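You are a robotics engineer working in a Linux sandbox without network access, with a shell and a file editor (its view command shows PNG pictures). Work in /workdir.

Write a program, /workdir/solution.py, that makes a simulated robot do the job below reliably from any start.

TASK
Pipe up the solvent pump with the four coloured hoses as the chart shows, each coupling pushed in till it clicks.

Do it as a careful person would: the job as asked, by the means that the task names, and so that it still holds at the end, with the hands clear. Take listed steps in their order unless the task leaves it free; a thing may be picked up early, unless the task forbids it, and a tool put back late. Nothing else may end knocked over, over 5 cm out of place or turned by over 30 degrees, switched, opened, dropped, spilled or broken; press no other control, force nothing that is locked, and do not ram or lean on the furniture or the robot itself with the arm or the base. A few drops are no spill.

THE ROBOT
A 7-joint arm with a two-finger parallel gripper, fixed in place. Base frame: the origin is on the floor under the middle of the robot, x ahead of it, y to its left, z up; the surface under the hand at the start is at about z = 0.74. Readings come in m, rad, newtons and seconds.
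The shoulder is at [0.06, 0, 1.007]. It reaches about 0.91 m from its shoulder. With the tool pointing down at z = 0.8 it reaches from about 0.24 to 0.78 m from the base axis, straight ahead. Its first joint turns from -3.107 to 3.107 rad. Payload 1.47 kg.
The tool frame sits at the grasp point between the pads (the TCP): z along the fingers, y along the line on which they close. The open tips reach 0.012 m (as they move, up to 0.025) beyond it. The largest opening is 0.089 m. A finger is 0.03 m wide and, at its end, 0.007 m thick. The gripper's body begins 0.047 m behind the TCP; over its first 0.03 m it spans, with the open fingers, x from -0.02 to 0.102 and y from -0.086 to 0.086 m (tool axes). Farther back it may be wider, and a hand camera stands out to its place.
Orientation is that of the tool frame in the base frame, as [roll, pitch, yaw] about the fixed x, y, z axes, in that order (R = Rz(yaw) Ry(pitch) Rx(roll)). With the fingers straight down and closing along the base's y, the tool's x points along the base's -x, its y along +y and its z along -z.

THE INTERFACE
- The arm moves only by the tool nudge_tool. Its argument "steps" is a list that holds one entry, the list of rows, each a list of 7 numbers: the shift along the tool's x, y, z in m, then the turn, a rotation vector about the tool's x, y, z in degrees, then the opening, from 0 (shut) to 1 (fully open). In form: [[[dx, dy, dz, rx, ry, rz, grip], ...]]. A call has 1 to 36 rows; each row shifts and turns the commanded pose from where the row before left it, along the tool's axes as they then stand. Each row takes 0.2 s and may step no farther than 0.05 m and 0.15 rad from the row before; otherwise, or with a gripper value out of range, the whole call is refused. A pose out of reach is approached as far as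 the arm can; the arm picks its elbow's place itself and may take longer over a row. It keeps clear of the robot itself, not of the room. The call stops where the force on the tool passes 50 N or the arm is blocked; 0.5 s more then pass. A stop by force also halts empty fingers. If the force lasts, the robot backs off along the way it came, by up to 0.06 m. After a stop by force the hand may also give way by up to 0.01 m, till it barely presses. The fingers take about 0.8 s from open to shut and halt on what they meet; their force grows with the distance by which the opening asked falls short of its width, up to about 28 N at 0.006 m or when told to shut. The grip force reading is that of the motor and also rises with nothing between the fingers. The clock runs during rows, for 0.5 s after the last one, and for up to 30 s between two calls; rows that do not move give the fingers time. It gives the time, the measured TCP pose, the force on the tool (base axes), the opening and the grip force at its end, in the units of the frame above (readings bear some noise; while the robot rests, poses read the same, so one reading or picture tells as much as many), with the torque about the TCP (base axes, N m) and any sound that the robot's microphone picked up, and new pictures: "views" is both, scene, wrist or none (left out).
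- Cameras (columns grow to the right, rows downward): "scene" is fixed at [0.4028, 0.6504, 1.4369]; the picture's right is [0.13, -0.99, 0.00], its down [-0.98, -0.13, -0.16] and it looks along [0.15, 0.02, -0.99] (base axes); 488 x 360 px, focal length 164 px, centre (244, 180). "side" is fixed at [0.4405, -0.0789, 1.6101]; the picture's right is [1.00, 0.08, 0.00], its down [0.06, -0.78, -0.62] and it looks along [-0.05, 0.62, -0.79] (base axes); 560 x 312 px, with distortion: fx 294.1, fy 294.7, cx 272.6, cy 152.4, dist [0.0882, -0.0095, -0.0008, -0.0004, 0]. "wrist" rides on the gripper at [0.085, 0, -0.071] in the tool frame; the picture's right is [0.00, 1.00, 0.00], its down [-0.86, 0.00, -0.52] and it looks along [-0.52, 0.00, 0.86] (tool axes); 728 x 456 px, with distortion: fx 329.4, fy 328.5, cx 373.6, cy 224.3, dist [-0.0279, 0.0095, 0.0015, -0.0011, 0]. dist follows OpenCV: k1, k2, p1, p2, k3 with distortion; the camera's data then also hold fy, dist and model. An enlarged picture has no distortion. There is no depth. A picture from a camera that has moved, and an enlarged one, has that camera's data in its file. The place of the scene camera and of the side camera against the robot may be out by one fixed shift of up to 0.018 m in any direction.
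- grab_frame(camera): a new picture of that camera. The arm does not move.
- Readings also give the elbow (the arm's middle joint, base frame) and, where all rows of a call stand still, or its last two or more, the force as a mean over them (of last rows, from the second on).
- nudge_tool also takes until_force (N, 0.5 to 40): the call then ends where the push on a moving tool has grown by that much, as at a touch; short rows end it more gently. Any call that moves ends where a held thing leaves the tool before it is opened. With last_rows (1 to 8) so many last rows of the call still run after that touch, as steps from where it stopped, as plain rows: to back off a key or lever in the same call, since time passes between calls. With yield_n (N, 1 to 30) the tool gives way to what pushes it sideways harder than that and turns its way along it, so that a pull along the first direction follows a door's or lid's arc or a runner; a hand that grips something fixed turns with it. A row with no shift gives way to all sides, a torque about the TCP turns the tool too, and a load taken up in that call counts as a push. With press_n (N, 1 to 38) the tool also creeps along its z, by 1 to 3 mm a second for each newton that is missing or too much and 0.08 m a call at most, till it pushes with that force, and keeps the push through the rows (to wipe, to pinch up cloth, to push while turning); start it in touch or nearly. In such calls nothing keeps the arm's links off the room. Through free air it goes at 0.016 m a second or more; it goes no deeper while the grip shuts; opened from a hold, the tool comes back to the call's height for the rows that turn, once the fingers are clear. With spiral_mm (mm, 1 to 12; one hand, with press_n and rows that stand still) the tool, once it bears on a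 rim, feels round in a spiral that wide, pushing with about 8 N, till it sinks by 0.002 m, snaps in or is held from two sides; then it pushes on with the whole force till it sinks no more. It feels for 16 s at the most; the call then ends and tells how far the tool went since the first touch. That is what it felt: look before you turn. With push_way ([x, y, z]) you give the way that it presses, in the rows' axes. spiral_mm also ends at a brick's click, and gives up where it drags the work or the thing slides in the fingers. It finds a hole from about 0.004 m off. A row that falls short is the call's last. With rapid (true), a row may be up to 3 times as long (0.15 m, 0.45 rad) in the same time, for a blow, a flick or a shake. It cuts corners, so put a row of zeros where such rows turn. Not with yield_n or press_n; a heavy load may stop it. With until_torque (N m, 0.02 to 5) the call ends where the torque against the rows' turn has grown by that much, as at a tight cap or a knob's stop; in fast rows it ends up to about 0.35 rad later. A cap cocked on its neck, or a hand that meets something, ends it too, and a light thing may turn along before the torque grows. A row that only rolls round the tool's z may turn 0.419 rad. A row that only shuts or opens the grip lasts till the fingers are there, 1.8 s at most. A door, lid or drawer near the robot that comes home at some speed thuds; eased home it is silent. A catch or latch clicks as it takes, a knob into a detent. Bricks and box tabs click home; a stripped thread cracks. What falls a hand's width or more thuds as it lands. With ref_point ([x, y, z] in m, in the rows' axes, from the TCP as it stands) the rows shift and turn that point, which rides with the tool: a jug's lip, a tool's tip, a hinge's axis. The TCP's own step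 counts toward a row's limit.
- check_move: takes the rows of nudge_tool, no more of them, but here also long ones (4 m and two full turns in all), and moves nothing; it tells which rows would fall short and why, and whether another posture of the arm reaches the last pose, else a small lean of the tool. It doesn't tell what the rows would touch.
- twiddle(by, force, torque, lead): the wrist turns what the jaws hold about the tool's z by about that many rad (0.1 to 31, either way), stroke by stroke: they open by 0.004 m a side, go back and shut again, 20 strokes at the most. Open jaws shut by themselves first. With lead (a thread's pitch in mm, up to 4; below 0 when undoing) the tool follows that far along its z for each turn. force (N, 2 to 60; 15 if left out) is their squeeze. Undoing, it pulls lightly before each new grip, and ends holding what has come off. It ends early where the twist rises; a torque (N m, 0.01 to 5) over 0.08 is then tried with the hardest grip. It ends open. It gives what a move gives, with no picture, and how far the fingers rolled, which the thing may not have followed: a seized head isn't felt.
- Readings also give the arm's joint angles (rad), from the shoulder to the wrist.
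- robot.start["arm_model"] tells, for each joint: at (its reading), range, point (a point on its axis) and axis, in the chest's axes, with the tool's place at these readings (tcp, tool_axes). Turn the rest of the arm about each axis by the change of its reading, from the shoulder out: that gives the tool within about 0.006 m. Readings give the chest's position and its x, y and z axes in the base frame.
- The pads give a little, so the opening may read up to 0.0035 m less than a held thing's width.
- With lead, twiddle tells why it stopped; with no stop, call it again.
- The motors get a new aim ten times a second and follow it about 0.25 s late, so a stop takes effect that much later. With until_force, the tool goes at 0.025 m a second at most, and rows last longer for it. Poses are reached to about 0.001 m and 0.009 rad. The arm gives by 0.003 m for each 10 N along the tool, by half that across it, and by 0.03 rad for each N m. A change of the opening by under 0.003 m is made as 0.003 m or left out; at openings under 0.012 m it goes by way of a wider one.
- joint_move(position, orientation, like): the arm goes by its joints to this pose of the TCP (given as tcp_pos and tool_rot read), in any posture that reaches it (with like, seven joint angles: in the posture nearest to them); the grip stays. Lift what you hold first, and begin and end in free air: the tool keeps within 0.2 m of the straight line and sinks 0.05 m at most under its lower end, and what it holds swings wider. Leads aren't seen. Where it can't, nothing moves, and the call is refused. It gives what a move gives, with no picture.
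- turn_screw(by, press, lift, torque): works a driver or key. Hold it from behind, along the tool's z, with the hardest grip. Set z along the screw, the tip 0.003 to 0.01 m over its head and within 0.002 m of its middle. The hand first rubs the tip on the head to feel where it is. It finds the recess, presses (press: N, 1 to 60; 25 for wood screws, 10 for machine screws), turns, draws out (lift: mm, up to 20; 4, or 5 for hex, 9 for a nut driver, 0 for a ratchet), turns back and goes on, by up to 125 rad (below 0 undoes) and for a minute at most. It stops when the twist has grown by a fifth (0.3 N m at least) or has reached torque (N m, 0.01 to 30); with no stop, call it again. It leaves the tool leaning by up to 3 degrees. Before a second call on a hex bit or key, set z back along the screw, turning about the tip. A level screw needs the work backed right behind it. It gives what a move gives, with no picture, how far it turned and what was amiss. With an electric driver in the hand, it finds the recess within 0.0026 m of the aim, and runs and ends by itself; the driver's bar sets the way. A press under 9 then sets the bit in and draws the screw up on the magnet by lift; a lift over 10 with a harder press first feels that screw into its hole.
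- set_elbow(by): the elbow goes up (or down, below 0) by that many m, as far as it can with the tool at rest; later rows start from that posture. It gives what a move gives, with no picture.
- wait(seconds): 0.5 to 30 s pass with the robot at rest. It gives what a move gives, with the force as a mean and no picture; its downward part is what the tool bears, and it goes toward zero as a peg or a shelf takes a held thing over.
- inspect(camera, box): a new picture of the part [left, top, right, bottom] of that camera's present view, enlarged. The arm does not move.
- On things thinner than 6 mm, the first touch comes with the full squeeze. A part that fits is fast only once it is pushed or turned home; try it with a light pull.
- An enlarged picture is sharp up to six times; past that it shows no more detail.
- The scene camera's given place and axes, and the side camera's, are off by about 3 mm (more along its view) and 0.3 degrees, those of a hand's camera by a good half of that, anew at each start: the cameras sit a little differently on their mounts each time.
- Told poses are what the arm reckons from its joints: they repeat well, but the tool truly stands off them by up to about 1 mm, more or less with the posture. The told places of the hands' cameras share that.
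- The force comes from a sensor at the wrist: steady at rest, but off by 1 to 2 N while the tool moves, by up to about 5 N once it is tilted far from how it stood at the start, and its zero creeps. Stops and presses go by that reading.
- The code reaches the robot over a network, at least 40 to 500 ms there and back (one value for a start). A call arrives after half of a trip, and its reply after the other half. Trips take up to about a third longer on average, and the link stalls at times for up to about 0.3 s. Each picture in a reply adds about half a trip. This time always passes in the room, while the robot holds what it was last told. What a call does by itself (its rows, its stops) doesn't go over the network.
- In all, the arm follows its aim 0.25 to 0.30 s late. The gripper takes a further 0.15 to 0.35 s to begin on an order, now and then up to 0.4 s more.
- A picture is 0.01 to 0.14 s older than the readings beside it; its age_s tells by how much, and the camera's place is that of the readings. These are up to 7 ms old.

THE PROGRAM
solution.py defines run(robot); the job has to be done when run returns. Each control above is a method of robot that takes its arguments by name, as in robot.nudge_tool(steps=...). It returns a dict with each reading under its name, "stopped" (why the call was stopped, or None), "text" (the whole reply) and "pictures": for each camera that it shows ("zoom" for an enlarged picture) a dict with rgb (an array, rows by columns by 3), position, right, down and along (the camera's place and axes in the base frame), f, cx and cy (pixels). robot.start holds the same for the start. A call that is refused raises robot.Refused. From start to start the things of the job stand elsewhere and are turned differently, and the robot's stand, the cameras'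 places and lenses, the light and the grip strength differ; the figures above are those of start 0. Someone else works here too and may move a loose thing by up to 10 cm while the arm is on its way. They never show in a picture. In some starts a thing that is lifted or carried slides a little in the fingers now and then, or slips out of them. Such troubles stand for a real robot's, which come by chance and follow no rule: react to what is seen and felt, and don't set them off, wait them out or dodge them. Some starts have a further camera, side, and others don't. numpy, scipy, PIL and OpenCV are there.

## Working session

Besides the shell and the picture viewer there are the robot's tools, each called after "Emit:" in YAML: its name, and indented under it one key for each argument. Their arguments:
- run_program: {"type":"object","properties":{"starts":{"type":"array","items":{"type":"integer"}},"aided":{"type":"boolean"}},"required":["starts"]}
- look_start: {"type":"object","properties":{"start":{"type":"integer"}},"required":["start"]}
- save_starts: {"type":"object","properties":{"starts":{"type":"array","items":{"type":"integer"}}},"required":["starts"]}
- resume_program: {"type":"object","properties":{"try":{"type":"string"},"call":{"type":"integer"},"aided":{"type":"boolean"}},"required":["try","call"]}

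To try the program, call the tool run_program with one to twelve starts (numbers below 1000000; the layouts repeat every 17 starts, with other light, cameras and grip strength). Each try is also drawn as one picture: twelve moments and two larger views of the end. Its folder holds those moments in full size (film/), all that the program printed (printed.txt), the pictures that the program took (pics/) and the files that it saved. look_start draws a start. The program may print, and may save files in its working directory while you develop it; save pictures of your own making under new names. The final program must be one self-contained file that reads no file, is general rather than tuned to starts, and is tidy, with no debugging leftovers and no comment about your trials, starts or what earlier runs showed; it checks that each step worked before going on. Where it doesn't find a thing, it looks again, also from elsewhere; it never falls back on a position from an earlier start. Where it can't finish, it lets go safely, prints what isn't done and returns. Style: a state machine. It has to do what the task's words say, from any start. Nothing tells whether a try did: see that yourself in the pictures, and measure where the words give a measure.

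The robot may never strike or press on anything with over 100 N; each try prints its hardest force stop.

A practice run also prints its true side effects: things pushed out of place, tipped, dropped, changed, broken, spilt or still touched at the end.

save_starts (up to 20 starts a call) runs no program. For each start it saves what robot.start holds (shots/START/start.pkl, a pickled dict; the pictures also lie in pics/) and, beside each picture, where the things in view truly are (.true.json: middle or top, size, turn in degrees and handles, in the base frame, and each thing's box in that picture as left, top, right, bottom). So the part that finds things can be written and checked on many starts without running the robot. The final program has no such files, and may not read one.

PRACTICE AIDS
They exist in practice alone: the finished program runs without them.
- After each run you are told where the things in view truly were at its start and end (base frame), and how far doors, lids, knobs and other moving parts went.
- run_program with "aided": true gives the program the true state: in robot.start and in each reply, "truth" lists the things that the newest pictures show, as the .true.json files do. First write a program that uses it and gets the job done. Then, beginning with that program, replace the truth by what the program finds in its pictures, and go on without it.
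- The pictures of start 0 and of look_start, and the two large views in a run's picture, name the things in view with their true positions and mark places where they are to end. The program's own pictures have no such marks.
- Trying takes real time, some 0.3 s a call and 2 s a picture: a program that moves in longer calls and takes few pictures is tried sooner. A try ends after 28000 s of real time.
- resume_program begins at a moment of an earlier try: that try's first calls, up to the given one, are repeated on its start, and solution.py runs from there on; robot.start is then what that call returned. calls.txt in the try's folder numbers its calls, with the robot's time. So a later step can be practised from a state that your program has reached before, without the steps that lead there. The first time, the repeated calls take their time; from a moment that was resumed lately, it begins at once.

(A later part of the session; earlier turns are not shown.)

```bash
cd /workdir && cat parts/p3c_plan.py parts/p3b_room.py
```

```text
# ---------------------------------------------------------------------------- where to take hold

HOLD = np.array([-0.007, 0.0, 0.0185])  # where a coupling's middle is to sit, in tool axes
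HOSE_OPENING, SLEEVE_OPENING = 0.02, 0.024
# ways to take a hose: the opening, how far the hand is turned off the hose's run, and how unsure such a grip is
HOSE_GRIPS = [(HOSE_OPENING, 0.0, 0.0), (HOSE_OPENING, 0.2, 0.4), (HOSE_OPENING, -0.2, 0.4), (0.013, 0.0, 1.2),
              (0.037, 0.55, 1.5), (0.037, -0.55, 1.5)]
CARRY_HEIGHT, TRAVEL_HEIGHT, HANG_HEIGHT = 0.08, 0.27, 0.37
ARCH_HEIGHT = 0.095  # a hose that is taken higher up than this stands in an arch
# where the hand ends laying a hose down, and where its free coupling then rests: out from the port and to the side
LANDINGS = [((0.107, -0.01), (0.075, 0.123)), ((0.1, 0.03), (0.095, 0.15)), ((0.148, 0.02), (0.122, 0.144)),
            ((0.185, 0.01), (0.152, 0.15))]
ARCH_LANDING = (0.064, 0.13)  # an arch is stiff, and its free coupling comes along to the ports
# places along and across a coupling that have to be clear for the fingers to take it
FOOTPRINT = np.array(list(product([-0.022, -0.007, 0.008, 0.02], [-0.012, 0.0, 0.012]))).T

# a way to take hold of a hose, and how easy that is
Hold = namedtuple("Hold", "ease position rot opening")


def heading_of(rot):
    return np.arctan2(rot[1, 1], rot[0, 1]) - np.pi / 2


def at_height(row, point, height):
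    return np.array([point[0], point[1], row.table + height])


def neighbours(scene, coupling):
    """Balls on all that lies round this coupling of the scene, but for its own hose right behind it or overhead."""
    trace = scene.hoses[coupling.colour]
    offsets = trace - coupling.middle
    behind = (offsets @ coupling.axis < CONE_END) & (np.linalg.norm(np.cross(offsets, coupling.axis), axis=1) < 0.005)
    balls = np.vstack([scene.obstacles([other for other in scene.couplings if other is not coupling], coupling.colour),
                       hose_balls(trace[~behind & (offsets[:, 2] < 0.025)])])
    return balls[np.linalg.norm(balls[:, :2] - coupling.middle[:2], axis=1) < 0.08]


def sleeve_grasp(scene, coupling, seen):
    """(room, pose, opening) for the sleeve of the scene's coupling, now seen there.

    The grip is deep and the opening wide where they can be; a shallow grip passes over a hose on the table.
    """
    row, balls = scene.row, neighbours(scene, coupling)
    grasps = []
    for tilt in {np.clip(seen.pitch, -0.4, 0.3), np.clip(0.0, seen.pitch - 0.03, seen.pitch + 0.2)}:
        rot = hand(seen.heading, tilt)
        for shallow, opening in product((0.0, 0.002, 0.004), (0.032, 0.027, 0.022)):
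            position = seen.middle - rot @ (HOLD + [0, 0, shallow])
            lowest = (position + finger_corners(2 * SLEEVE_RADIUS, 1) @ rot.T)[:, 2].min()
            position = position + max(0.0, row.table + 0.0007 - lowest) * UP
            room = min(finger_room(position, rot, opening, balls), apparatus_room(row, position, rot, opening))
            merit = min(room, 0.003) + 0.1 * opening - 0.3 * shallow - 0.01 * abs(tilt - seen.pitch)
            grasps.append((merit, room, (position, rot), opening))
    return max(grasps, key=lambda grasp: grasp[0])[1:]


def holds_at(row, point, heading, balls, grips, hose=np.zeros((0, 3))):
    """Holds across something that lies at the point and runs that way, where there is room for the fingers.

    The hose that is to be taken may pass between the fingers, but not under them.
    """
    inward, _, height = row.to_row(point)
    floor = BLOCK_HEIGHT + 0.0005 if inward > -FINGER_HALF_WIDTH and height > BLOCK_HEIGHT - 0.002 else 0.0
    position = at_height(row, point, max(floor, height - 0.007) + TIP)
    cramped = 200 * max(0.0, LEAST_REACH - np.linalg.norm(position[:2]))
    for (opening, skew, doubt), flip in product(grips, (0.0, np.pi)):
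        rot = hand(heading + flip + skew)
        x, y, _ = np.abs((hose - position) @ rot).T
        under = hose[(x < FINGER_HALF_WIDTH + 0.005) & (y > max(opening / 2 - 0.0035, 0.0055))]
        room = finger_room(position - 0.002 * UP, rot, opening, np.vstack([balls, hose_balls(under)]))
        if room > 0 and (room := min(room, apparatus_room(row, position, rot, opening))) > 0:
            yield Hold(min(room / 0.004, 2) - cramped - doubt, position, rot, opening)


def hose_holds(scene, colour):
    """(index among its points, hold) for the straight, level stretches of the hose."""
    row, trace, others = scene.row, scene.hoses[colour], scene.obstacles(scene.couplings, colour)
    for index, point in enumerate(trace):
        near = trace[np.linalg.norm(trace - point, axis=1) < 0.017]
        if len(near) < 4:
            continue
        middle = near.mean(axis=0)
        _, spreads, (way, _, _) = np.linalg.svd(near - middle)
        if spreads[1] > 0.35 * spreads[0] or abs(way[2]) > 0.5:
            continue
        middle += way * (way @ (point - middle))
        strands = trace[(np.linalg.norm(np.cross(trace - middle, way), axis=1) > 0.009)
                        & (np.abs((trace - middle) @ way) < FINGER_HALF_WIDTH)]
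        balls = np.vstack([others, hose_balls(strands)])
        balls = balls[np.linalg.norm(balls[:, :3] - middle, axis=1) < 0.08]
        for hold in holds_at(row, middle, np.arctan2(way[1], way[0]), balls, HOSE_GRIPS, trace):
            yield index, hold


def clearance(scene, points, colour):
    """How far, seen from above, the points lie from the ports and from the hoses of other colours, up to 0.03.

    A hose that lies flat on the table is less in the way than one that hangs above it.
    """
    balls = np.vstack([scene.obstacles([c for c in scene.couplings if c.colour != colour], colour), np.zeros(4)])
    tree = cKDTree(np.c_[balls[:, :2], 0.01 * (balls[:, 2] < scene.row.table + 0.005)])
    return np.minimum(tree.query(points * [1, 1, 0])[0], np.minimum(-scene.row.to_row(points)[..., 0] - 0.01, 0.03))


def resting_place(scene, colour, port, side, out, aside):
    """(clearance, coupling) for the free end of a hose that bends to that side of its port and comes to rest there."""
    row, left = scene.row, PORT_OFFSETS[port] + side * aside
    coupling = Coupling(colour, [*row.to_base([-out, left, RESTING_HEIGHT]),
                                 row.heading + side * (6 * (out + aside) - 0.8), 0.0])
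    gaps = clearance(scene, coupling.at(*FOOTPRINT), colour)
    return (2 * gaps.min() + gaps.mean()) / 3 - max(0.0, abs(left) - 0.275), coupling


def plan_landing(scene, colour, port, side):
    """For a hose that hangs from the hand and bends to that side: (clearance, poses) that lay it down by the port.

    The hose springs into its bend as it comes down, and the hand gives way to that. Where the hand does so decides
    where the free coupling comes to rest, and that place is chosen to be clear.
    """
    merits = [resting_place(scene, colour, port, side, *place)[0] - 0.03 * place[0] for _, place in LANDINGS]
    out, aside = LANDINGS[np.argmax(merits)][0]
    way = [(0.085, 0.06, HANG_HEIGHT), (0.085, 0.06, 0.29), (0.065, 0.033, 0.22), (0.03, 0.005, 0.17), (0, 0, 0.12)]
    return max(merits), [(scene.row.to_base([ahead - out, PORT_OFFSETS[port] + side * (aside + more), height]),
                          hand(scene.row.heading)) for ahead, more, height in way]


def plan_pull(scene, coupling, port, side, troubles):
    """(hold, poses) that take a hemmed-in coupling by its nose or by its hose and lay it in the clear, or None.

    The hose's other end is in the port, and it is to bend to that side.
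    """
    row, colour = scene.row, coupling.colour
    lengths = length_along(scene.hoses[colour], coupling.at(CONE_END))
    holds = [(lengths[index], hold) for index, hold in hose_holds(scene, colour) if lengths[index] < 0.2]
    if coupling in scene.couplings:
        holds += [(0.0, hold) for hold in holds_at(row, coupling.at(0.014), coupling.heading,
                                                   neighbours(scene, coupling), [(SLEEVE_OPENING, 0.0, 0.0)])]
    holds = [(max(length - 0.025, 0.0) / 0.02 - hold.ease + 2 * troubles(hold.position)
              + 0.2 * abs(wrap(heading_of(hold.rot) - row.heading)), length, hold)
             for length, hold in holds if troubles(hold.position) < 3]
    if not holds:
        return None
    _, length, hold = min(holds, key=lambda item: item[0])
    position, rot = hold.position, hold.rot
    places = [resting_place(scene, colour, port, side, out, aside)
              for out, aside in product(np.arange(0.06, 0.161, 0.0125), np.arange(0.12, 0.186, 0.0125))
              if aside > 0.095 + 0.3 * out]
    shifts = np.array([np.linalg.norm(place.middle - coupling.middle) for _, place in places])
    goal = places[np.argmax(np.array([gap for gap, _ in places]) - 0.05 * shifts - (shifts < 0.025))][1]
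    swing = turn(wrap(goal.heading - coupling.heading) * UP)
    place = at_height(row, goal.middle + swing @ (position - coupling.middle), 0.0)
    standing = position[2] > row.table + ARCH_HEIGHT
    back = -row.inward if standing else position - coupling.middle if length else -coupling.axis
    drawn = position + 0.025 * back * [1, 1, 0] / np.linalg.norm(back[:2]) + 0.012 * UP
    if apparatus_room(row, drawn, rot, 0.016) < 0.002:
        drawn = position + 0.012 * UP
    resting = position[2] - row.table if standing else TIP + 0.004
    height = max(CARRY_HEIGHT + 0.3 * length, resting + 0.04)
    path = [(drawn, rot), (at_height(row, drawn, height), rot), (place + height * UP, swing @ rot),
            (place + resting * UP, swing @ rot)]
    anchor = row.port(port) - (SLEEVE_FRONT - CONE_END) * row.inward
    reach = max(HOSE_LENGTH - length - 0.04, np.linalg.norm(position - anchor))
    return hold, [(anchor + (point - anchor) * min(1.0, reach / np.linalg.norm(point - anchor)), axes)
                  for point, axes in path]


def plan_fetch(scene, source, colour, troubles):
    """(hold, poses) that lift a loose hose by its bend, as source shows it, and lay it before the ports; or None."""
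    row, trace = scene.row, source.hoses[colour]
    local = row.to_row(trace)
    couplings = [coupling for coupling in source.couplings if coupling.colour == colour]
    # the bend is the part farthest from the couplings; where they don't show, the most outward and highest part
    bend = 2 * local[:, 2] - local[:, 0]
    if len(couplings) == 2:
        bend = np.min([np.linalg.norm(trace - coupling.middle, axis=1) for coupling in couplings], axis=0)
    holds = [(3 * troubles(hold.position) - 60 * bend[index] - hold.ease, hold)
             for index, hold in hose_holds(source, colour) if troubles(hold.position) < 3]
    if not holds:
        return None
    hold = min(holds, key=lambda item: item[0])[1]
    position, rot = hold.position, hold.rot
    ends = [coupling.middle for coupling in couplings]
    legs = (np.mean(ends if len(ends) == 2 else trace, axis=0) - position) * [1, 1, 0] + 0.02 * row.inward
    legs += 0.03 * rot[:, 1] * np.sign(legs @ rot[:, 1])
    legs /= np.linalg.norm(legs)
    level = turn(wrap(row.heading - np.arctan2(legs[1], legs[0])) * UP) @ rot
    height = position[2] - row.table
    span = 0.27 if height > ARCH_HEIGHT else 0.19
    places = np.mgrid[-0.09:-0.045:0.01, -span:span + 0.001:0.01, 0:1].reshape(3, -1).T
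    spots = np.array([list(product([-0.025, -0.01, 0.01], side * np.array([0.045, 0.06, 0.075]), [0.0]))
                      for side in (1, -1)])
    gaps = clearance(scene, row.to_base(places[:, None, None] + spots), colour)
    merits = (gaps.mean(axis=2) + gaps.min(axis=2)).sum(axis=1) + gaps.min(axis=2).max(axis=1)
    inward, left, _ = places[np.argmax(merits - 0.05 * np.abs(places[:, 1]))]
    if height > ARCH_HEIGHT:
        # a hose that stands up in an arch keeps that shape, and is set down as it stood
        drawn, laying = position + 0.02 * UP, [(-0.04, 0.33), (-0.04, height + 0.02), (-0.04, height)]
    else:
        others = scene.obstacles([other for other in scene.couplings if other.colour != colour], colour)
        clear = all(finger_room(position + way * (UP - legs), rot, 0.005, others) > 0 for way in (0.01, 0.02, 0.035))
        drawn = position + 0.05 * UP - 0.05 * clear * legs
        laying = [(0.0, 0.33), (0.0, 0.2), (-0.05, 0.17), (-0.11, 0.11), (-0.13, 0.06), (-0.135, TIP + 0.004)]
    return hold, [(drawn, rot), (at_height(row, drawn, 0.33), rot)] + [
        (row.to_base([inward + back, left, up]), level) for back, up in laying]


def plan_rake(scene, colour):
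    """Where the shut fingers can come down between the blocks and the bend of a hose close to them, or None."""
    row, local = scene.row, scene.row.to_row(scene.hoses[colour])
    inward, left, _ = local[local[:, 0] < local[:, 0].min() + 0.003].mean(axis=0)
    position = row.to_base([min(inward + 0.024, -0.001 - FINGER_HALF_WIDTH), left, TIP + 0.001])
    room = finger_room(position, hand(row.heading), 0.0, scene.obstacles(scene.couplings))
    return position if -0.075 < inward < -0.03 and room > -0.001 else None
# ---------------------------------------------------------------------------- room for the hand

TIP = 0.025
FINGER_HALF_WIDTH = 0.015
# how far a finger stands out beyond its pad, by height above the fingertip
FINGER_HEIGHTS, FINGER_BULGE = [0.0, 0.016, 0.017, 0.045, 0.065], [0.008, 0.008, 0.013, 0.018, 0.036]
BLOCK_HEIGHT = 0.066
# the port blocks, the pump and the two bottles, as boxes in the row's axes
APPARATUS = np.array([[[0.0, -0.269, -0.1], [0.052, 0.269, BLOCK_HEIGHT]], [[0.11, -0.19, -0.1], [0.3, 0.19, 0.115]],
                      [[0.098, -0.27, -0.1], [0.3, -0.19, 0.17]], [[0.098, 0.19, -0.1], [0.3, 0.27, 0.17]]])


def finger_corners(opening, side):
    """Corners of one finger and its linkage, in tool axes."""
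    tip = 0.012 + (TIP - 0.012) * np.sqrt(max(0.0, 1 - (opening / FULL_OPENING) ** 2))
    return np.array([[x, side * (opening / 2 + y), tip - height] for height, bulge in zip(FINGER_HEIGHTS, FINGER_BULGE)
                     for x in (-FINGER_HALF_WIDTH, FINGER_HALF_WIDTH) for y in (0.0, bulge)])


def finger_room(position, rot, opening, balls):
    """The gap between the balls and all that the fingers sweep in coming down and closing.

    The fingers come down by feel, so they may graze what lies under their tips, and their backs may brush a hose.
    """
    x, y, z = ((balls[:, :3] - position) @ rot).T
    rooms = []
    for bulge in (np.interp(TIP - z + 0.5 * balls[:, 3], FINGER_HEIGHTS, FINGER_BULGE), FINGER_BULGE[0] - 0.002):
        gaps = np.array([np.abs(x) - FINGER_HALF_WIDTH, np.abs(y) - opening / 2 - bulge, z - TIP + 0.002])
        rooms.append(np.linalg.norm(np.maximum(gaps, 0), axis=0) + np.minimum(gaps.max(axis=0), 0) - balls[:, 3])
    brushing = np.minimum(np.maximum(rooms[0], 0.002 + 0.25 * rooms[0]), rooms[1])
    return np.where(balls[:, 3] > HOSE_RADIUS, rooms[0], brushing).min(initial=0.02)


def apparatus_room(row, position, rot, opening):
    """The gap between the hand and the apparatus."""
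    heights = np.arange(0.0, 0.072, 0.003)[:, None]
    finger = np.stack(np.broadcast_arrays(np.linspace(-FINGER_HALF_WIDTH, FINGER_HALF_WIDTH, 7), opening / 2
                                          + np.interp(heights, FINGER_HEIGHTS, FINGER_BULGE), TIP - heights), axis=2)
    knuckles = np.mgrid[-0.015:0.016:0.01, -0.063:0.064:0.0105, -0.03:0:1].reshape(3, -1).T
    body = np.mgrid[-0.02:0.103:0.02, -0.07:0.071:0.02, -0.047:0:1].reshape(3, -1).T
    points = np.vstack([finger.reshape(-1, 3), finger.reshape(-1, 3) * [1, -1, 1], knuckles, body])
    points = row.to_row(position + points @ rot.T)
    return min(np.maximum(low - points, points - high).max(axis=1).min() for low, high in APPARATUS)
```

```bash
cd /workdir && cat parts/p2b_hoses.py parts/p3_arm.py
```

```text
# ---------------------------------------------------------------------------- couplings and hoses

SLEEVE_RADIUS, NIPPLE_RADIUS, HOSE_RADIUS = 0.0078, 0.0036, 0.00245
CONE_BASE_RADIUS, CONE_END_RADIUS = 0.0045, 0.0034
CONE_END, SLEEVE_REAR, SLEEVE_FRONT, NIPPLE_END = -0.0228, -0.0124, 0.0116, 0.0225
CHAMFER = 0.0006
RESTING_HEIGHT = 0.0075
HOSE_LENGTH = 0.3

# weight, and places along and across a coupling where its colour is to be seen (or, below 0, is not)
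COUPLING_PATTERN = [(0.6, list(product([-0.009, -0.003, 0.003, 0.009], [-0.005, 0.0, 0.005]))),
                    (0.4, [(-0.027, 0.0), (-0.030, 0.0), (-0.033, 0.0), (-0.036, 0.0)]),
                    (-0.3, [(-0.018, 0.0), (0.019, 0.0)]),
                    (-0.3, [(0.027, 0.0), (0.031, 0.0), (0.035, 0.0)]),
                    (-0.8, list(product([-0.008, 0.0, 0.008], [-0.011, 0.011])))]


class Coupling:
    """A coupling's middle and the way its nipple points."""

    def __init__(self, colour, values):
        self.colour, self.values = colour, np.array(values, float)
        self.middle, self.heading, self.pitch = self.values[:3], wrap(values[3]), values[4]
        self.axis = heading_vector(self.heading, self.pitch)
        self.side = heading_vector(self.heading + np.pi / 2)

    @classmethod
    def seated(cls, colour, row, port, gap=0.0):
        return cls(colour, [*(row.port(port) - (SLEEVE_FRONT + gap) * row.inward), row.heading, 0.0])

    def at(self, along, across=0.0):
        return self.middle + np.multiply.outer(along, self.axis) + np.multiply.outer(across, self.side)

    def balls(self):
        """Balls (middle, radius) that make up its body and the stub of hose behind it."""
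        along, radii = np.array([(s, SLEEVE_RADIUS) for s in np.linspace(-0.007, 0.006, 4)]
                                + [(s, NIPPLE_RADIUS) for s in (-0.028, -0.022, -0.017, 0.015, 0.02)]).T
        return np.c_[self.at(along), radii]

    def in_line(self, view, points):
        """Which points that view sees in line with the sleeve."""
        rays = points - view.position
        rays /= np.linalg.norm(rays, axis=1, keepdims=True)
        gaps = np.cross(rays[:, None], self.at(np.linspace(-0.009, 0.009, 4)) - view.position)
        return np.linalg.norm(gaps, axis=2).min(axis=1) < SLEEVE_RADIUS + 0.003

    def outline(self, view, held):
        """The borders of its coloured parts as that view has them. In the fingers, its sides don't count."""
        sight = view.position - self.middle
        ahead = sight @ self.axis
        near = sight - ahead * self.axis
        graze = np.arccos(SLEEVE_RADIUS / max(np.linalg.norm(near), 0.01))
        near /= np.linalg.norm(near)
        front, rear = ahead > SLEEVE_FRONT, ahead < SLEEVE_REAR
        arc = np.linspace(-1.0, 1.0, 7)
        flanks = np.pi + np.array([-1.0, -0.85, 0.85, 1.0])
        # place along the axis, radius, angles from the near side, way out along the axis (0: sideways), shown
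        arcs = [(s, SLEEVE_RADIUS, [-graze, graze], 0, not held) for s in np.linspace(-0.0095, 0.009, 7)] + [
            (SLEEVE_FRONT - CHAMFER, SLEEVE_RADIUS, 0.9 * arc, 1, not front),
            (SLEEVE_FRONT, NIPPLE_RADIUS, 0.6 * arc, 1, front),
            (SLEEVE_FRONT, SLEEVE_RADIUS - CHAMFER, flanks, 1, front),
            (SLEEVE_REAR + CHAMFER / 2, SLEEVE_RADIUS - CHAMFER / 2, arc, -1, not rear),
            (SLEEVE_REAR, CONE_BASE_RADIUS, (1.3 if held else 0.8) * arc, -1, rear),
            (SLEEVE_REAR, SLEEVE_RADIUS - CHAMFER, flanks, -1, rear),
            (CONE_END, HOSE_RADIUS if rear else CONE_END_RADIUS, (1.0 if held else 0.4) * arc[::2], 1, True)]
        along, radius, angle, way, shown = np.array([(s, r, a, w, k) for s, r, angles, w, k in arcs for a in angles]).T
        radial = np.outer(np.cos(angle), near) + np.outer(np.sin(angle), np.cross(self.axis, near))
        sideways = (way == 0)[:, None]
        return (self.at(along) + radius[:, None] * radial, np.where(sideways, self.axis, np.cross(self.axis, radial)),
                np.where(sideways, radial, np.outer(way, self.axis)), shown > 0)

    def refined(self, views, spread, reaches, held=False):
        """The coupling fitted to these views, and the share of its outline that matched in each."""
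        values, shares = fit_outline(lambda trial, view: Coupling(self.colour, trial).outline(view, held), self.values,
                                     spread, [(view, view.tint(self.colour)) for view in views], reaches)
        return Coupling(self.colour, values), shares

    def likeness(self, views):
        """1 where the views show sleeve, white gap and hose in their places, with nothing beside or ahead."""
        score = 0.0
        for weight, places in COUPLING_PATTERN:
            points = self.at(*np.array(places).T)
            hits = seen = 0.0
            for view in views:
                pixels = view.project(points)
                shown = sample(view.open, pixels, 0)
                hits += shown @ sample(view.mask(self.colour), pixels, 0)
                seen += shown.sum()
            score += weight * (hits + 0.3) / (seen + 1.0)
        return score


class Scene:
    """What several views agree on within a box (in the row's axes): the couplings, and points along each hose."""

    def __init__(self, row, views, low, high):
        self.row, self.views = row, views
        grid = np.mgrid[tuple(slice(a, b, 0.0025) for a, b in zip(low, high))]
        points = row.to_base(grid.reshape(3, -1).T)
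        coloured = [np.any([view.mask(colour) for colour in HUES], axis=0).astype(np.uint8) for view in views]
        for view, mask in zip(views, coloured):
            bare = view.open * (1 - cv2.dilate(mask, np.ones((3, 3), np.uint8)))
            points = points[sample(bare, view.project(points), 0) == 0]
        pixels = [view.project(points) for view in views]
        shown = [sample(view.open, p, 0) > 0 for view, p in zip(views, pixels)]
        self.couplings, self.hoses = [], {}
        for colour in HUES:
            hits, girth = [], np.inf
            for view, other, p, seen in zip(views, coloured, pixels, shown):
                own = view.mask(colour).astype(np.uint8)
                mended = cv2.morphologyEx(own, cv2.MORPH_CLOSE, np.ones((7, 7), np.uint8)) * other
                size = sample(cv2.distanceTransform(mended, cv2.DIST_L2, 5), p) - 0.4
                hidden = (sample(other, p, 0) > 0) & (sample(mended, p, 0) == 0)
                hits.append(seen & (sample(own.astype(np.float32), p) > 0.3))
                girth = np.where(seen & ~hidden, np.minimum(girth, size * view.depth(points) / view.focal[0]), girth)
            filled = (np.sum(hits, axis=0) >= np.clip(np.sum(shown, axis=0), 2, 3)) & (girth > 0.0)
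            hose, hits = points[filled], np.array(hits)[:, filled]
            for coupling in self.find_couplings(colour, hose, girth[filled]):
                hits &= ~np.array([coupling.in_line(view, hose) for view in views])
                self.couplings.append(coupling)
            self.hoses[colour] = self.trace(colour, hose[hits.sum(axis=0) >= 2])

    def find_couplings(self, colour, points, girth):
        """Try the places where the hose's colour is as thick as a sleeve."""
        views = [view.only(colour) for view in self.views]
        local = self.row.to_row(points)
        girth = np.where((local[:, 0] < 0.04) & (local[:, 2] > 0.006) & (local[:, 2] < 0.05), girth, 0)
        found = []
        for _ in range(5):
            if not len(girth) or girth.max() < 0.0035:
                break
            around = np.linalg.norm(points - points[np.argmax(girth)], axis=1)
            middle = points[(around < 0.014) & (girth > 0.7 * girth.max())].mean(axis=0)
            girth = np.where(around < 0.018, 0, girth)
            trials = [max((Coupling(colour, [*(middle + shift * heading_vector(heading)), heading, 0.0])
                           for heading in np.radians(np.arange(first, first + 60, 10)) for shift in (-0.004, 0, 0.004)),
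                          key=lambda trial: trial.likeness(views)) for first in range(0, 360, 60)]
            fits = []
            for trial in sorted(trials, key=lambda trial: -trial.likeness(views))[:2]:
                coupling, shares = trial.refined(views, [0.005, 0.005, 0.005, 0.3, 0.2], (0.004, 0.003, 0.002))
                seated = self.row.port_of(coupling) is not None
                fits.append((coupling.likeness(views) + 0.5 * np.sort(shares)[-2:].mean() + 0.3 * seated, coupling))
            found.append(max(fits, key=lambda item: item[0]))
        best = []
        for quality, coupling in sorted(found, key=lambda item: -item[0]):
            if quality > 0.95 and all(np.linalg.norm(coupling.middle - other.middle) > 0.014 for other in best):
                best.append(coupling)
        return best[:2]

    def trace(self, colour, points):
        """Thin the space that a hose fills down to points along its middle, 5 mm or so apart."""
        tree, free, middles = cKDTree(points * [1, 1, 0.4]), np.ones(len(points), bool), np.zeros((0, 3))
        crowds = tree.query_ball_point(tree.data, 0.0045)
        for index in np.argsort([-len(crowd) for crowd in crowds]):
            if free[index] and len(crowds[index]) > 2:
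                free[crowds[index]] = False
                middles = np.vstack([middles, points[crowds[index]].mean(axis=0)])
        steps = 0.001 * np.mgrid[-3:4, -3:4, -8:9:2].reshape(3, -1).T
        near = (middles[:, None] + steps).reshape(-1, 3)
        score = sum(sample(cv2.GaussianBlur(view.mask(colour).astype(np.float32), (0, 0), 1.5), view.project(near))
                    for view in self.views)
        weights = (np.exp(8 * score) * (near[:, 2] > self.row.table + 0.001)).reshape(len(middles), len(steps))
        return middles + weights @ steps / (weights.sum(axis=1, keepdims=True) + 1e-9)

    def add(self, coupling):
        """Take in a coupling that was found otherwise, unless it is known."""
        if all(np.linalg.norm(coupling.middle - other.middle) > 0.01 for other in self.couplings):
            self.couplings.append(coupling)

    def obstacles(self, couplings, colour=None):
        """Balls on these couplings and on all hoses but the one of that colour."""
        return np.vstack([hose_balls(points) for own, points in self.hoses.items() if own != colour]
                         + [coupling.balls() for coupling in couplings])

    def height_near(self, point):
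        """How high above the table the hoses reach round that point."""
        points = np.vstack(list(self.hoses.values()))
        return np.max(points[np.linalg.norm(points[:, :2] - point[:2], axis=1) < 0.1, 2] - self.row.table, initial=0.0)

    def shows(self, colour, port):
        """How well the views agree that a sleeve of that colour stands in front of the port, from 0 to 1."""
        points = self.row.port(port) - np.outer([0.006, 0.012, 0.018], self.row.inward)
        views = [view.only(colour) for view in self.views]
        shown = np.array([sample(view.open, view.project(points), 0) > 0 for view in views])
        hits = np.array([sample(view.mask(colour), view.project(points), 0) for view in views])
        return (hits[shown].sum() + 1) / (shown.sum() + 1)

    def gap_at(self, colour, port):
        """How far the sleeve in this port stands off the face. Each view measures it against the rings beside it."""
        gaps = []
        for view in self.views:
            row, _ = refine_row(self.row, [view], ports_near(port), [0.002, 0.002, 0.0003, 0.001], (0.003, 0.0015))
            coupling, (share,) = Coupling.seated(colour, row, port, 0.001).refined(
                [view.only(colour)], [0.004, 0.004, 0.0003, 0.03, 0.01], (0.005, 0.003, 0.0015))
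            if share > 0.5:
                gaps.append(-row.to_row(coupling.middle)[0] - SLEEVE_FRONT)
        return np.median(gaps) if len(gaps) > 1 else 0.0

    def lies_under(self, colour, other):
        """Whether the other hose cuts this one in two, in more than one view."""
        votes = 0
        for view in self.views:
            _, pieces = cv2.connectedComponents(view.mask(colour).astype(np.uint8))
            touching = (pieces > 0) & (cv2.dilate(view.mask(other).astype(np.uint8), np.ones((5, 5), np.uint8)) > 0)
            pixels = np.argwhere(touching & (np.bincount(pieces.ravel())[pieces] > 12))
            pairs = pixels[cKDTree(pixels).query_pairs(14, output_type="ndarray")]
            votes += np.any(pieces[pairs[:, 0, 0], pairs[:, 0, 1]] != pieces[pairs[:, 1, 0], pairs[:, 1, 1]])
        return votes >= 2


def hose_balls(points):
    return np.c_[points, np.full(len(points), HOSE_RADIUS)]


def length_along(trace, start):
    """How far along the hose each point of its trace lies from the start; hidden stretches are bridged."""
    points = np.vstack([start, trace])
    steps = np.linalg.norm(points[:, None] - points, axis=2)
    return dijkstra(np.where(steps < 0.012, steps, np.where(steps < 0.04, 1.4 * steps, 0)), indices=0)[1:]

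# ---------------------------------------------------------------------------- the arm

FULL_OPENING = 0.0887
LEAST_REACH = 0.29


class Kinematics:
    """The arm's chain, for choosing a posture that keeps every joint off its limits."""

    def __init__(self, start):
        model = start["arm_model"]
        chest, axes = np.array(start["chest position"]), np.array(start["chest axes"])
        self.zero = np.array(model["at"])
        self.low, self.high = np.array(model["range"]).T
        # with the upper arm sunk below level, the forearm comes too near the robot's own stand
        self.low[1], self.high[1] = -1.65, 1.65
        self.points = chest + np.array(model["point"]) @ axes
        self.axes = np.array(model["axis"]) @ axes
        self.axes /= np.linalg.norm(self.axes, axis=1, keepdims=True)
        self.tcp = chest + np.array(model["tcp"]) @ axes
        self.tool = Rotation.from_matrix((np.array(model["tool_axes"]) @ axes).T).as_matrix()

    def forward(self, joints):
        """The tool's position and axes, and the Jacobian."""
        turns = Rotation.from_rotvec(self.axes * (joints - self.zero)[:, None]).as_matrix()
        rot, shift, points, axes = np.eye(3), np.zeros(3), [], []
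        for point, axis, own in zip(self.points, self.axes, turns):
            points.append(rot @ point + shift)
            axes.append(rot @ axis)
            rot = rot @ own
            shift = points[-1] - rot @ point
        position, axes = rot @ self.tcp + shift, np.array(axes)
        return position, rot @ self.tool, np.vstack([np.cross(axes, position - np.array(points)).T, axes.T])

    def solve(self, joints, position, rot, rounds=30):
        """Joint angles near the given ones that reach the pose, limits aside; None if out of reach."""
        joints = joints.copy()
        for _ in range(rounds):
            at, axes, jacobian = self.forward(joints)
            error = np.r_[position - at, turn_between(axes, rot)]
            if np.abs(error).max() < 5e-4:
                return joints
            step = jacobian.T @ np.linalg.solve(jacobian @ jacobian.T + 1e-4 * np.eye(6), error)
            joints += step * min(1.0, 0.4 / np.abs(step).max())
        return None

    def shifted(self, joints, position):
        """Joint angles near the given ones that bring the tool to the position, whichever way it then points."""
        for _ in range(6):
            at, _, jacobian = self.forward(joints)
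            joints = np.clip(joints + np.linalg.pinv(jacobian[:3], 0.05) @ (position - at), self.low, self.high)
        return joints

    def within_reach(self, position, rot):
        """That pose, moved away from the robot or towards it as far as the arm's reach demands."""
        outward = position * [1, 1, 0] / np.linalg.norm(position[:2])
        position = position + max(0.0, LEAST_REACH - position @ outward) * outward
        while position @ outward > 0.45 and next(self.postures(position + 0.02 * outward, rot), None) is None:
            position = position - 0.02 * outward
        return position, rot

    def margin(self, joints, poses):
        """The least distance from a joint limit while the tool goes through the poses."""
        least = np.minimum(joints - self.low, self.high - joints).min()
        for (p0, r0), (p1, r1) in zip(poses, poses[1:]):
            swing = turn_between(r0, r1)
            count = int(max(np.linalg.norm(p1 - p0) / 0.08, np.linalg.norm(swing) / 0.5)) + 1
            for share in np.arange(1, count + 1) / count:
                joints = self.solve(joints, p0 + share * (p1 - p0), turn(share * swing) @ r0, 12)
                if joints is None:
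                    return -np.inf
                least = min(least, np.minimum(joints - self.low, self.high - joints).min())
        return least

    def postures(self, position, rot):
        """Postures that reach the pose, from the elbow upright to the elbow swung out."""
        bearing = np.arctan2(position[1], position[0] - self.points[0][0])
        for lean, swing in [(0.2, 0.0), (0.4, 0.7), (0.7, 1.0), (1.0, 1.2), (1.3, 1.3)]:
            for side in (1, -1) if swing else (1,):
                seed = np.array([bearing + side * swing, lean, -side * swing * 1.4, 2.0, side * lean * swing, 0.9, 0.0])
                seed[6] = wrap(np.dot(turn_between(self.forward(seed)[1], rot), rot[:, 2]))
                joints = self.solve(seed, position, rot)
                if joints is not None:
                    joints[6] = wrap(joints[6])
                    yield joints

    def best_posture(self, poses):
        """(margin, joints) for going through the poses."""
        best = (-np.inf, None)
        for joints in self.postures(*poses[0]):
            if best[0] > 0.2:
                break
            margin = self.margin(joints, poses)
            if margin > best[0]:
                best = (margin, joints)
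        return best


class Arm:
    """Moves the tool to poses in the base frame and keeps the latest readings."""

    def __init__(self, robot):
        self.robot = robot
        self.chain = Kinematics(robot.start)
        self.sounds = Counter()
        self.take(robot.start)
        self.aim, self.aim_rot = self.position, self.rot
        self.grip = min(1.0, self.opening / FULL_OPENING)

    def take(self, reply):
        self.reply = reply
        self.position = np.array(reply["tcp_pos"], float)
        self.rot = Rotation.from_euler("xyz", reply["tool_rot"]).as_matrix()
        self.force = np.array(reply.get("mean force", reply["wrist_force"]), float)
        self.opening = float(reply["opening"])
        self.joints = np.array(reply["joint angles"], float)
        self.sounds.update(sound for sound in ("snap", "pop") if sound in str(reply.get("heard")))

    def move(self, *poses, opening=None, step=0.04, rest=0, loaded=False, retries=3, **options):
        """Go in straight lines through the poses (position, axes). True if the last one was reached.

        With loaded, the tool is expected to give way, and its aim is not reset to where it stands.
        If the arm is blocked by the robot's own stand, it raises its elbow and goes on.
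        """
        if opening is not None:
            self.grip = float(np.clip(opening / FULL_OPENING, 0.0, 1.0))
        rows, position, rot = [], self.aim, self.aim_rot
        for goal, goal_rot in poses:
            swing = turn_between(rot, goal_rot)
            count = int(max(np.linalg.norm(goal - position) / step, np.linalg.norm(swing) / 0.13)) + 1
            for _ in range(count):
                rows.append([*(rot.T @ (goal - position) / count), *np.degrees(rot.T @ swing / count), self.grip])
                rot = turn(swing / count) @ rot
            position, rot = np.array(goal, float), goal_rot
        rows += [[0.0] * 6 + [self.grip]] * rest
        for first in range(0, len(rows), 36):
            self.take(self.robot.nudge_tool(steps=[np.array(rows[first:first + 36]).tolist()], **options))
            if self.reply["stopped"]:
                break
        self.aim, self.aim_rot = position, rot
        astray = (np.linalg.norm(self.position - position) > 0.003
                  or np.linalg.norm(turn_between(self.rot, rot)) > 0.025)
        if self.reply["stopped"] or (astray and not loaded):
            self.aim, self.aim_rot = self.position, self.rot
            if retries and "blocked" in str(self.reply["stopped"]):
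                self.take(self.robot.set_elbow(by=0.1))
                return self.move(*poses, step=step, rest=rest, loaded=loaded, retries=retries - 1, **options)
            return False
        return True

    def set_opening(self, opening, loaded=False):
        self.move(opening=opening, rest=3, loaded=loaded)

    def venture(self, poses, force):
        """Take what is held through the poses by feel. If it catches, go back the same way and return False."""
        way = [(self.aim, self.aim_rot)]
        for pose in poses:
            self.move(pose, step=0.02, until_force=force)
            if self.reply["stopped"]:
                if self.opening > 0.0008:
                    self.move(*way[:0:-1], (way[0][0] + 0.003 * UP, way[0][1]), step=0.02, until_force=5)
                return False
            way.append(pose)
        return True

    def change_posture(self, joints):
        """Go by the joints to that posture, in short steps that keep the tool near the straight line."""
        chain, start, origin = self.chain, self.joints, self.position
        goal = chain.forward(joints)[0]
        count = int(np.abs(joints - start)[:6].max() / 0.8) + 1
        for share in np.arange(1, count + 1) / count:
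            like = chain.shifted(start + share * (joints - start), origin + share * (goal - origin))
            position, rot, _ = chain.forward(like)
            try:
                self.take(self.robot.joint_move(position=position.tolist(), like=like.tolist(),
                                                orientation=Rotation.from_matrix(rot).as_euler("xyz").tolist()))
            except self.robot.Refused:
                return False
            self.aim, self.aim_rot = self.position, self.rot
            if self.reply["stopped"]:
                return False
        return True
```

```bash
cd /workdir && cat dev.py; cat sm.py; cat rp.py; cat mk.sh ms.sh; ls runs
```

```text
# ======================= development shim (not part of the final program)
import pickle, time as _time
np.set_printoptions(suppress=True, linewidth=220, precision=4)
_TRUTH = {}
class _Spy:
    def __init__(self, robot):
        self._r = robot; self.start = robot.start; self.Refused = robot.Refused; self.n = 0
    def __getattr__(self, name):
        f = getattr(self._r, name)
        def g(**k):
            r = f(**k); self.n += 1
            if 'tcp_pos' in r: print(self.n, name, r['time'], r['tcp_pos'], r['tool_rot'], r['wrist_force'], r['opening'], r['joint angles'], r.get('stopped') or '', k if name == 'joint_move' else '', file=moves, flush=True)
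            if r.get('truth') and r.get('pictures'): _TRUTH['t'] = r['truth']
            if r.get('stopped'): print('      call', self.n, name, 'stopped:', r['stopped'][:60], r.get('wrist_force'), file=log)
            if r.get('heard') and r['heard'] != 'snap': print('      call', self.n, 'heard', r['heard'], file=log)
            return r
        return g
def _cmp(c):
    T = [t for t in _TRUTH.get('t', []) if t['name'] == c.colour + ' coupling']
    if not T: return ''
    t = min(T, key=lambda t: np.linalg.norm(c.middle - t['centre']))
    return f"err {((c.middle-t['centre'])*1000).round(1)} h {np.degrees(wrap(c.heading-np.radians(t['yaw']+90))):.1f} p {np.degrees(c.pitch):.1f} tilt {t['tilt']}"
def _desc(j, c):
    return f"{c.colour}{(j.row.to_row(c.middle)*1000).round().astype(int).tolist()}h{np.degrees(wrap(c.heading-j.row.heading)):.0f}p{np.degrees(c.pitch):.0f}"
def _draw(sc, res=0.0015):
    W, H = int(.86/res), int(.47/res); im = np.full((H, W, 3), 235, np.uint8)
    px = lambda P: (lambda L: np.c_[(0.43-L[:, 1])/res, (0.14-L[:, 0])/res].astype(int))(sc.row.to_row(np.reshape(P, (-1, 3))))
    col = {'red': (0, 0, 220), 'green': (0, 150, 0), 'blue': (220, 60, 0), 'yellow': (0, 180, 220)}
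    cv2.line(im, (int(.17/res), int(.14/res)), (int(.69/res), int(.14/res)), (0, 0, 0), 1)
    for k in range(8): cv2.circle(im, tuple(px(sc.row.port(k))[0].tolist()), 3, (0, 0, 0), -1)
    for c, P in sc.hoses.items():
        for q, p in zip(px(P), P): cv2.circle(im, tuple(q.tolist()), 1 + int(p[2]-sc.row.table > .008), col[c], -1)
    for c in sc.couplings:
        a, b, d = [tuple(q.tolist()) for q in px(c.at(np.array([-.008, .008, .0225])))]
        cv2.line(im, a, b, col[c.colour], int(.013/res)); cv2.line(im, a, d, (0, 0, 0), 1)
    return im
_FITS = []; _MOVES = []; _GAPS = {}
_gap = Scene.gap_at
def _gapped(self, c, p):
    _GAPS[p] = _gap(self, c, p); return _GAPS[p]
Scene.gap_at = _gapped
_ref = Coupling.refined
def _refined(self, *a, **k):
    r = _ref(self, *a, **k); _FITS.append(r); return r
Coupling.refined = _refined
_take = Arm.take
def _took(self, reply):
    _take(self, reply); _MOVES.append((self.position, self.force))
Arm.take = _took
def _save(j, n):
    d = {k: v for k, v in vars(j).items() if k in ('offset', 'white', 'chart', 'lookouts', 'plugged', 'rounds', 'failures', 'mishaps', 'colour', 'port', 'held', 'socket', 'lowest', 'attempts')}
    d['row'] = j.row.values; d['target'] = j.target and (j.target.colour, j.target.values)
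    _SAVED[n] = pickle.loads(pickle.dumps(d)); pickle.dump(_SAVED, open('states.pkl', 'wb'))
_SAVED = {}
def run(robot):
    global log, moves
    log = open('log.txt', 'w'); moves = open('moves.txt', 'w')
    spy = _Spy(robot)
    if 'DEV_START' in globals():
        s0 = pickle.load(open(f'/workdir/shots/{DEV_START % 17}/start.pkl', 'rb')); spy.start = {**s0, **{k: v for k, v in robot.start.items() if k != 'pictures'}}
    j = Job(spy); state = j.find_ports; t0 = _time.time()
    if 'DEV_START' in globals():
        j.first_view = View(robot.grab_frame(camera='wrist')['pictures']['wrist'])
    if 'DEV_BEGIN' in globals(): state = DEV_BEGIN(j)
    while state is not None:
        name = state.__name__; n0 = spy.n; _FITS.clear(); _MOVES.clear(); _GAPS.clear()
        state = state(); a = j.arm; nxt = state and state.__name__
        s = f"[{spy.n} t{a.reply['time']:.0f} r{_time.time()-t0:.0f}] {name}: "
        try:
            _save(j, spy.n)
            if name in ('find_ports', 'calibrate'): s += f"{j.row.values} off {(j.offset*1000).round(1)}"
            if name == 'study_chart': s += str(j.chart)
            if name == 'survey':
                s += f"#{j.rounds} " + ' '.join(_desc(j, c) for k in HUES for c in j.loose(k)) + f" | in {sorted(j.plugged)}"
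                s += ' gaps ' + str({p: round(float(g) * 1000, 1) for p, g in sorted(_GAPS.items())}) + ' shows ' + str([round(float(j.scene.shows(c, p)), 1) for p in sorted(j.plugged) for c in j.chart if p in j.chart[c]])
                cv2.imwrite(f'scene{j.rounds:02d}.png', _draw(j.scene))
                pickle.dump((j.row.values, j.offset, j.white, j.plugged, spy.n), open(f'scene{j.rounds:02d}.pkl', 'wb'))
            if name == 'choose' and nxt != 'finish': s += ' '.join(f"{o[2][0]}{'' if o[4] is None else o[4]}{o[1].__name__.split('_')[-1][:2]}:{o[0]:.1f}" for o in j.options)
            if name == 'next_option': s += f"{nxt} {j.colour} {j.target and _desc(j, j.target)} {j.port}"
            if name == 'grasp': s += f"{_cmp(_FITS[-1][0])} sh {np.round(_FITS[0][1], 2)} open {a.opening} z {(a.position[2]-j.row.table)*1000:.1f} held {j.held and ((j.held[0]*1000).round(1), round(float(j.held[1]), 2))} -> {nxt}"
            if name == 'carry': s += f"open {a.opening} F {a.force} -> {nxt}"
            if name == 'align': s += f"{_cmp(j.in_hand(*j.held))} sh {[round(float(f[1][0]), 2) for f in _FITS]} held {(j.held[0]*1000).round(1)} -> {nxt}"
            if name in ('push', 'shove'):
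                k = 0 if name == 'push' else max(0, len(_MOVES) - 14)
                P = np.array([m[0] for m in _MOVES[k:]]); F = np.array([m[1] for m in _MOVES[k:]]); P = (P - P[0]) @ j.row.axes * 1000; F = -(F - F[0]) @ j.row.axes
                s += f"{'snap' if a.sounds['snap'] else ''} " + ' '.join(f"{p[0]-3:.1f}/{f[0]:.0f}({f[1]:.0f},{f[2]:.0f})" for p, f in zip(P[1:], F[1:])) + f" off {P[-2,1:].round(1)} -> {nxt}"
            if name == 'try_seat': s += ' '.join(f"{(m[0] - _MOVES[-1][0]) @ j.row.inward * 1000:.1f}/{-(m[1] - _MOVES[-1][1]) @ j.row.inward:.0f}" for m in _MOVES) + (' ok' if j.port in j.plugged else ' LOOSE')
            if name == 'take_hose': s += f"from {j.plan[0].opening} open {a.opening} z {(a.position[2] - j.row.table) * 1000:.1f} path {[(j.row.to_row(p) * 1000).round().astype(int).tolist() for p, _ in [j.plan[0][1:3]] + j.plan[1]]} -> {nxt}"
        except Exception as e: s += ' DEV ' + repr(e)
        if name not in ('let_go', 'withdraw', 'prepare_pull') and not (name == 'carry' and nxt == 'align'): print(s, file=log, flush=True)
def _restore(j, D, n):
    S = pickle.load(open(f'/workdir/runs/{D}/states.pkl', 'rb')); d = dict(S[max(k for k in S if k <= n)])
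    j.row = Row(*d.pop('row')); t = d.pop('target'); j.target = t and Coupling(*t); vars(j).update(d)
_follow = Job.follow
def _followed(self, c):
    print('      follow from', _desc(self, c), file=log)
    n = len(_FITS); _set = self.settled; seen = []
    self.settled = lambda a, v: (seen.append(_set(a, v)), seen[-1])[1]
    r = _follow(self, c); del self.settled
    print('      follow saw', [_desc(self, s) for s in seen], '->', _desc(self, r), file=log, flush=True)
    return r
Job.follow = _followed
# compact summary: python3 sm.py run_dir [first_round last_round]
import sys,re,os
Q=os.environ.get('Q')
for D in [a for a in sys.argv[1:] if not a.isdigit()]:
    R=[int(a) for a in sys.argv[1:] if a.isdigit()] or [0,99]
    print('==',D); line=''; k=0
    for l in open(D+'/log.txt'):
        l=l.rstrip()
        m=re.match(r'\[(\d+) t\d+ r\d+\] (\w+): (.*)',l)
        if not m:
            if 'heard' in l: line+=' <'+l.split('heard')[1].strip()+'>'
            elif 'stopped' in l:
                f=eval(l[l.rindex('['):]); n=sum(x*x for x in f)**.5
                if n>2.5 or 'changed' not in l: line+=f" !{l.split()[1]}:{n:.0f}N"+('' if 'changed' in l else '('+l.split('stopped:')[1][17:50]+')')
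            continue
        n,name,rest=m.groups(); nxt=rest.split('-> ')[-1]
        if name=='survey':
            if line and R[0]<=k<=R[1] and not (Q and re.fullmatch(r'\S+ grasp \S+ z\S+( p\S+)? OK\d+N',line)): print(line)
            k=int(rest.split()[0][1:]); line=f"#{k}@{n}"
        elif name=='next_option':
            p=rest.replace(', ',',').split(); line+=f" {p[0].split('_')[-1]} {p[2] if p[2]!='None' else p[1]}"+(f">{p[3]}" if p[3]!='None' else '')
        elif name=='grasp':
            z=re.search(r'open (\S+) z (\S+)',rest); line+=(f" z{z[2]}" if z else '')+('' if nxt=='carry' else ' FAIL '+rest[rest.find('sh'):rest.find(' z ')])
        elif name=='carry': line+=' carry->'+nxt
        elif name=='align':
            p=re.search(r' p (\S+)',rest); line+=(f" p{p[1]}" if p else '')+('' if nxt=='push' else ' ALIGNFAIL')
        elif name in('push','shove'):
            T=re.findall(r'(-?[\d.]+)/(-?\d+)',rest); line+=f" {'OK' if 'snap' in rest else 'no'}{max(int(f) for d,f in T)}N"+('' if 'snap' in rest else f"d{max(float(d) for d,f in T)}")
        elif name=='take_hose':
            m=re.search(r'open (\S+) z (\S+) path (.*) ->',rest); P=eval(m[3]); line+=f" o{float(m[1])*1000:.1f} z{m[2]} {P[0]}>{P[-1][:2]}".replace(', ',',')+('' if nxt=='move_hose' else ' MISS')
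        elif name in('put_down','finish'): line+=' '+name
    if R[0]<=k<=R[1]: print(line)
# decision replay: job(run, round) gives a Job with that survey's scene
from t4 import *
exec(compile(open('/workdir/parts/p4_job.py').read(),'p4_job.py','exec'))
CHART={'red': [6, 7], 'yellow': [2, 5], 'green': [1, 4], 'blue': [0, 3]}
def scene_of(D,k,views=False):
    f=f'cache/{D}_{k}.pkl'
    if not os.path.exists(f):
        row,V=views_of('runs/'+D,k); sc=Scene(row,V,*IN_FRONT)
        if np.sum(np.vstack(list(sc.hoses.values()))[:,2]>row.table+.06)>2: sc=Scene(row,V,*IN_FRONT_TALL)
        pickle.dump((row.values,[(c.colour,c.values) for c in sc.couplings],sc.hoses,{(a,b):sc.lies_under(a,b) for a in HUES for b in HUES if a!=b}),open(f,'wb'))
    rv,cs,hs,lu=pickle.load(open(f,'rb'))
    sc=Scene.__new__(Scene); sc.row=Row(*rv); sc.couplings=[Coupling(*c) for c in cs]; sc.hoses=hs; sc.lies_under=lambda a,b:lu[a,b]
    sc.views=views_of('runs/'+D,k)[1] if views else []
    return sc
class _R: pass
def job(D,k,views=False):
    r=_R(); r.start=start(int(D.split('start')[1])%17); j=Job(r); j.scene=scene_of(D,k,views); j.row=j.scene.row; j.chart=CHART
    j.plugged=set(pickle.load(open(f'runs/{D}/scene{k:02d}.pkl','rb'))[3]); return j
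def rounds(D): return range(1,len(glob.glob(f'runs/{D}/scene*.pkl'))+1)
def opts(j):
    j.choose(); return ' '.join(f"{o[2][0]}{'' if o[4] is None else o[4]}{o[1].__name__.split('_')[-1][:2]}:{o[0]:.1f}" for o in j.options)
def mm(row,p): return (row.to_row(p)*1000).round().astype(int).tolist()
if __name__=='__main__':
    for D in sys.argv[1:]:
        for k in rounds(D):
            if k<=25 and not (D=='019_start50' and k>8): scene_of(D,k)
#!/bin/bash
# mk.sh RUN CALL [rounds]: build a solution that goes on from that call with a survey
cat > x_tmp.py <<Q
DEV_START=${1##*start}
def DEV_BEGIN(j):
    _restore(j, '$1', $2); j.rounds = 0; j.failures = Counter(); j.mishaps = []
    return j.survey
MOST_ROUNDS=${3:-8}
Q
./build.sh x_tmp.py
#!/bin/bash
# montage of scenes: ms.sh run first last [cols]
python3 - "$@" <<'P'
from mont import *
import glob
D=sys.argv[1]; F=sorted(glob.glob(f'runs/{D}/scene*.png'))[int(sys.argv[2])-1:int(sys.argv[3])]
mont([cv2.imread(f)[55:290,40:540] for f in F],int(sys.argv[4]) if len(sys.argv)>4 else 5,'v/a.png',0.7,[f[-6:-4] for f in F])
P
002_start1
003_start1
004_start1
005_start1
006_start1
008_start6
009_start10
009_start15
009_start2
009_start3
009_start6
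009_start9
010_start5
011_start1
011_start5
011_start7
012_start1
013_start0
013_start10
013_start15
013_start2
013_start6
013_start9
014_start0
014_start2
014_start5
014_start7
015_start9
016_start1
016_start10
016_start11
016_start13
016_start15
016_start2
016_start3
016_start4
016_start8
016_start9
017_start26
017_start9
018_start26
018_start9
019_start34
019_start36
019_start39
019_start40
019_start41
019_start43
019_start44
019_start46
019_start48
019_start49
019_start50
019_start60
020_start50
021_start50
022_start60
023_start51
023_start52
023_start53
023_start54
023_start55
023_start61
023_start63
023_start66
023_start67
023_start77
023_start84
023_start94
024_start111
024_start112
024_start128
024_start129
024_start145
024_start162
024_start179
024_start196
025_start102
025_start103
025_start106
025_start146
025_start163
026_start120
026_start123
026_start124
026_start125
026_start180
027_start107
027_start108
027_start109
027_start110
027_start113
027_start115
027_start116
027_start134
027_start135
027_start247
027_start264
027_start281
028_start113
029_start113
030_start113
031_start113
032_start113
033_start113
034_start264
```

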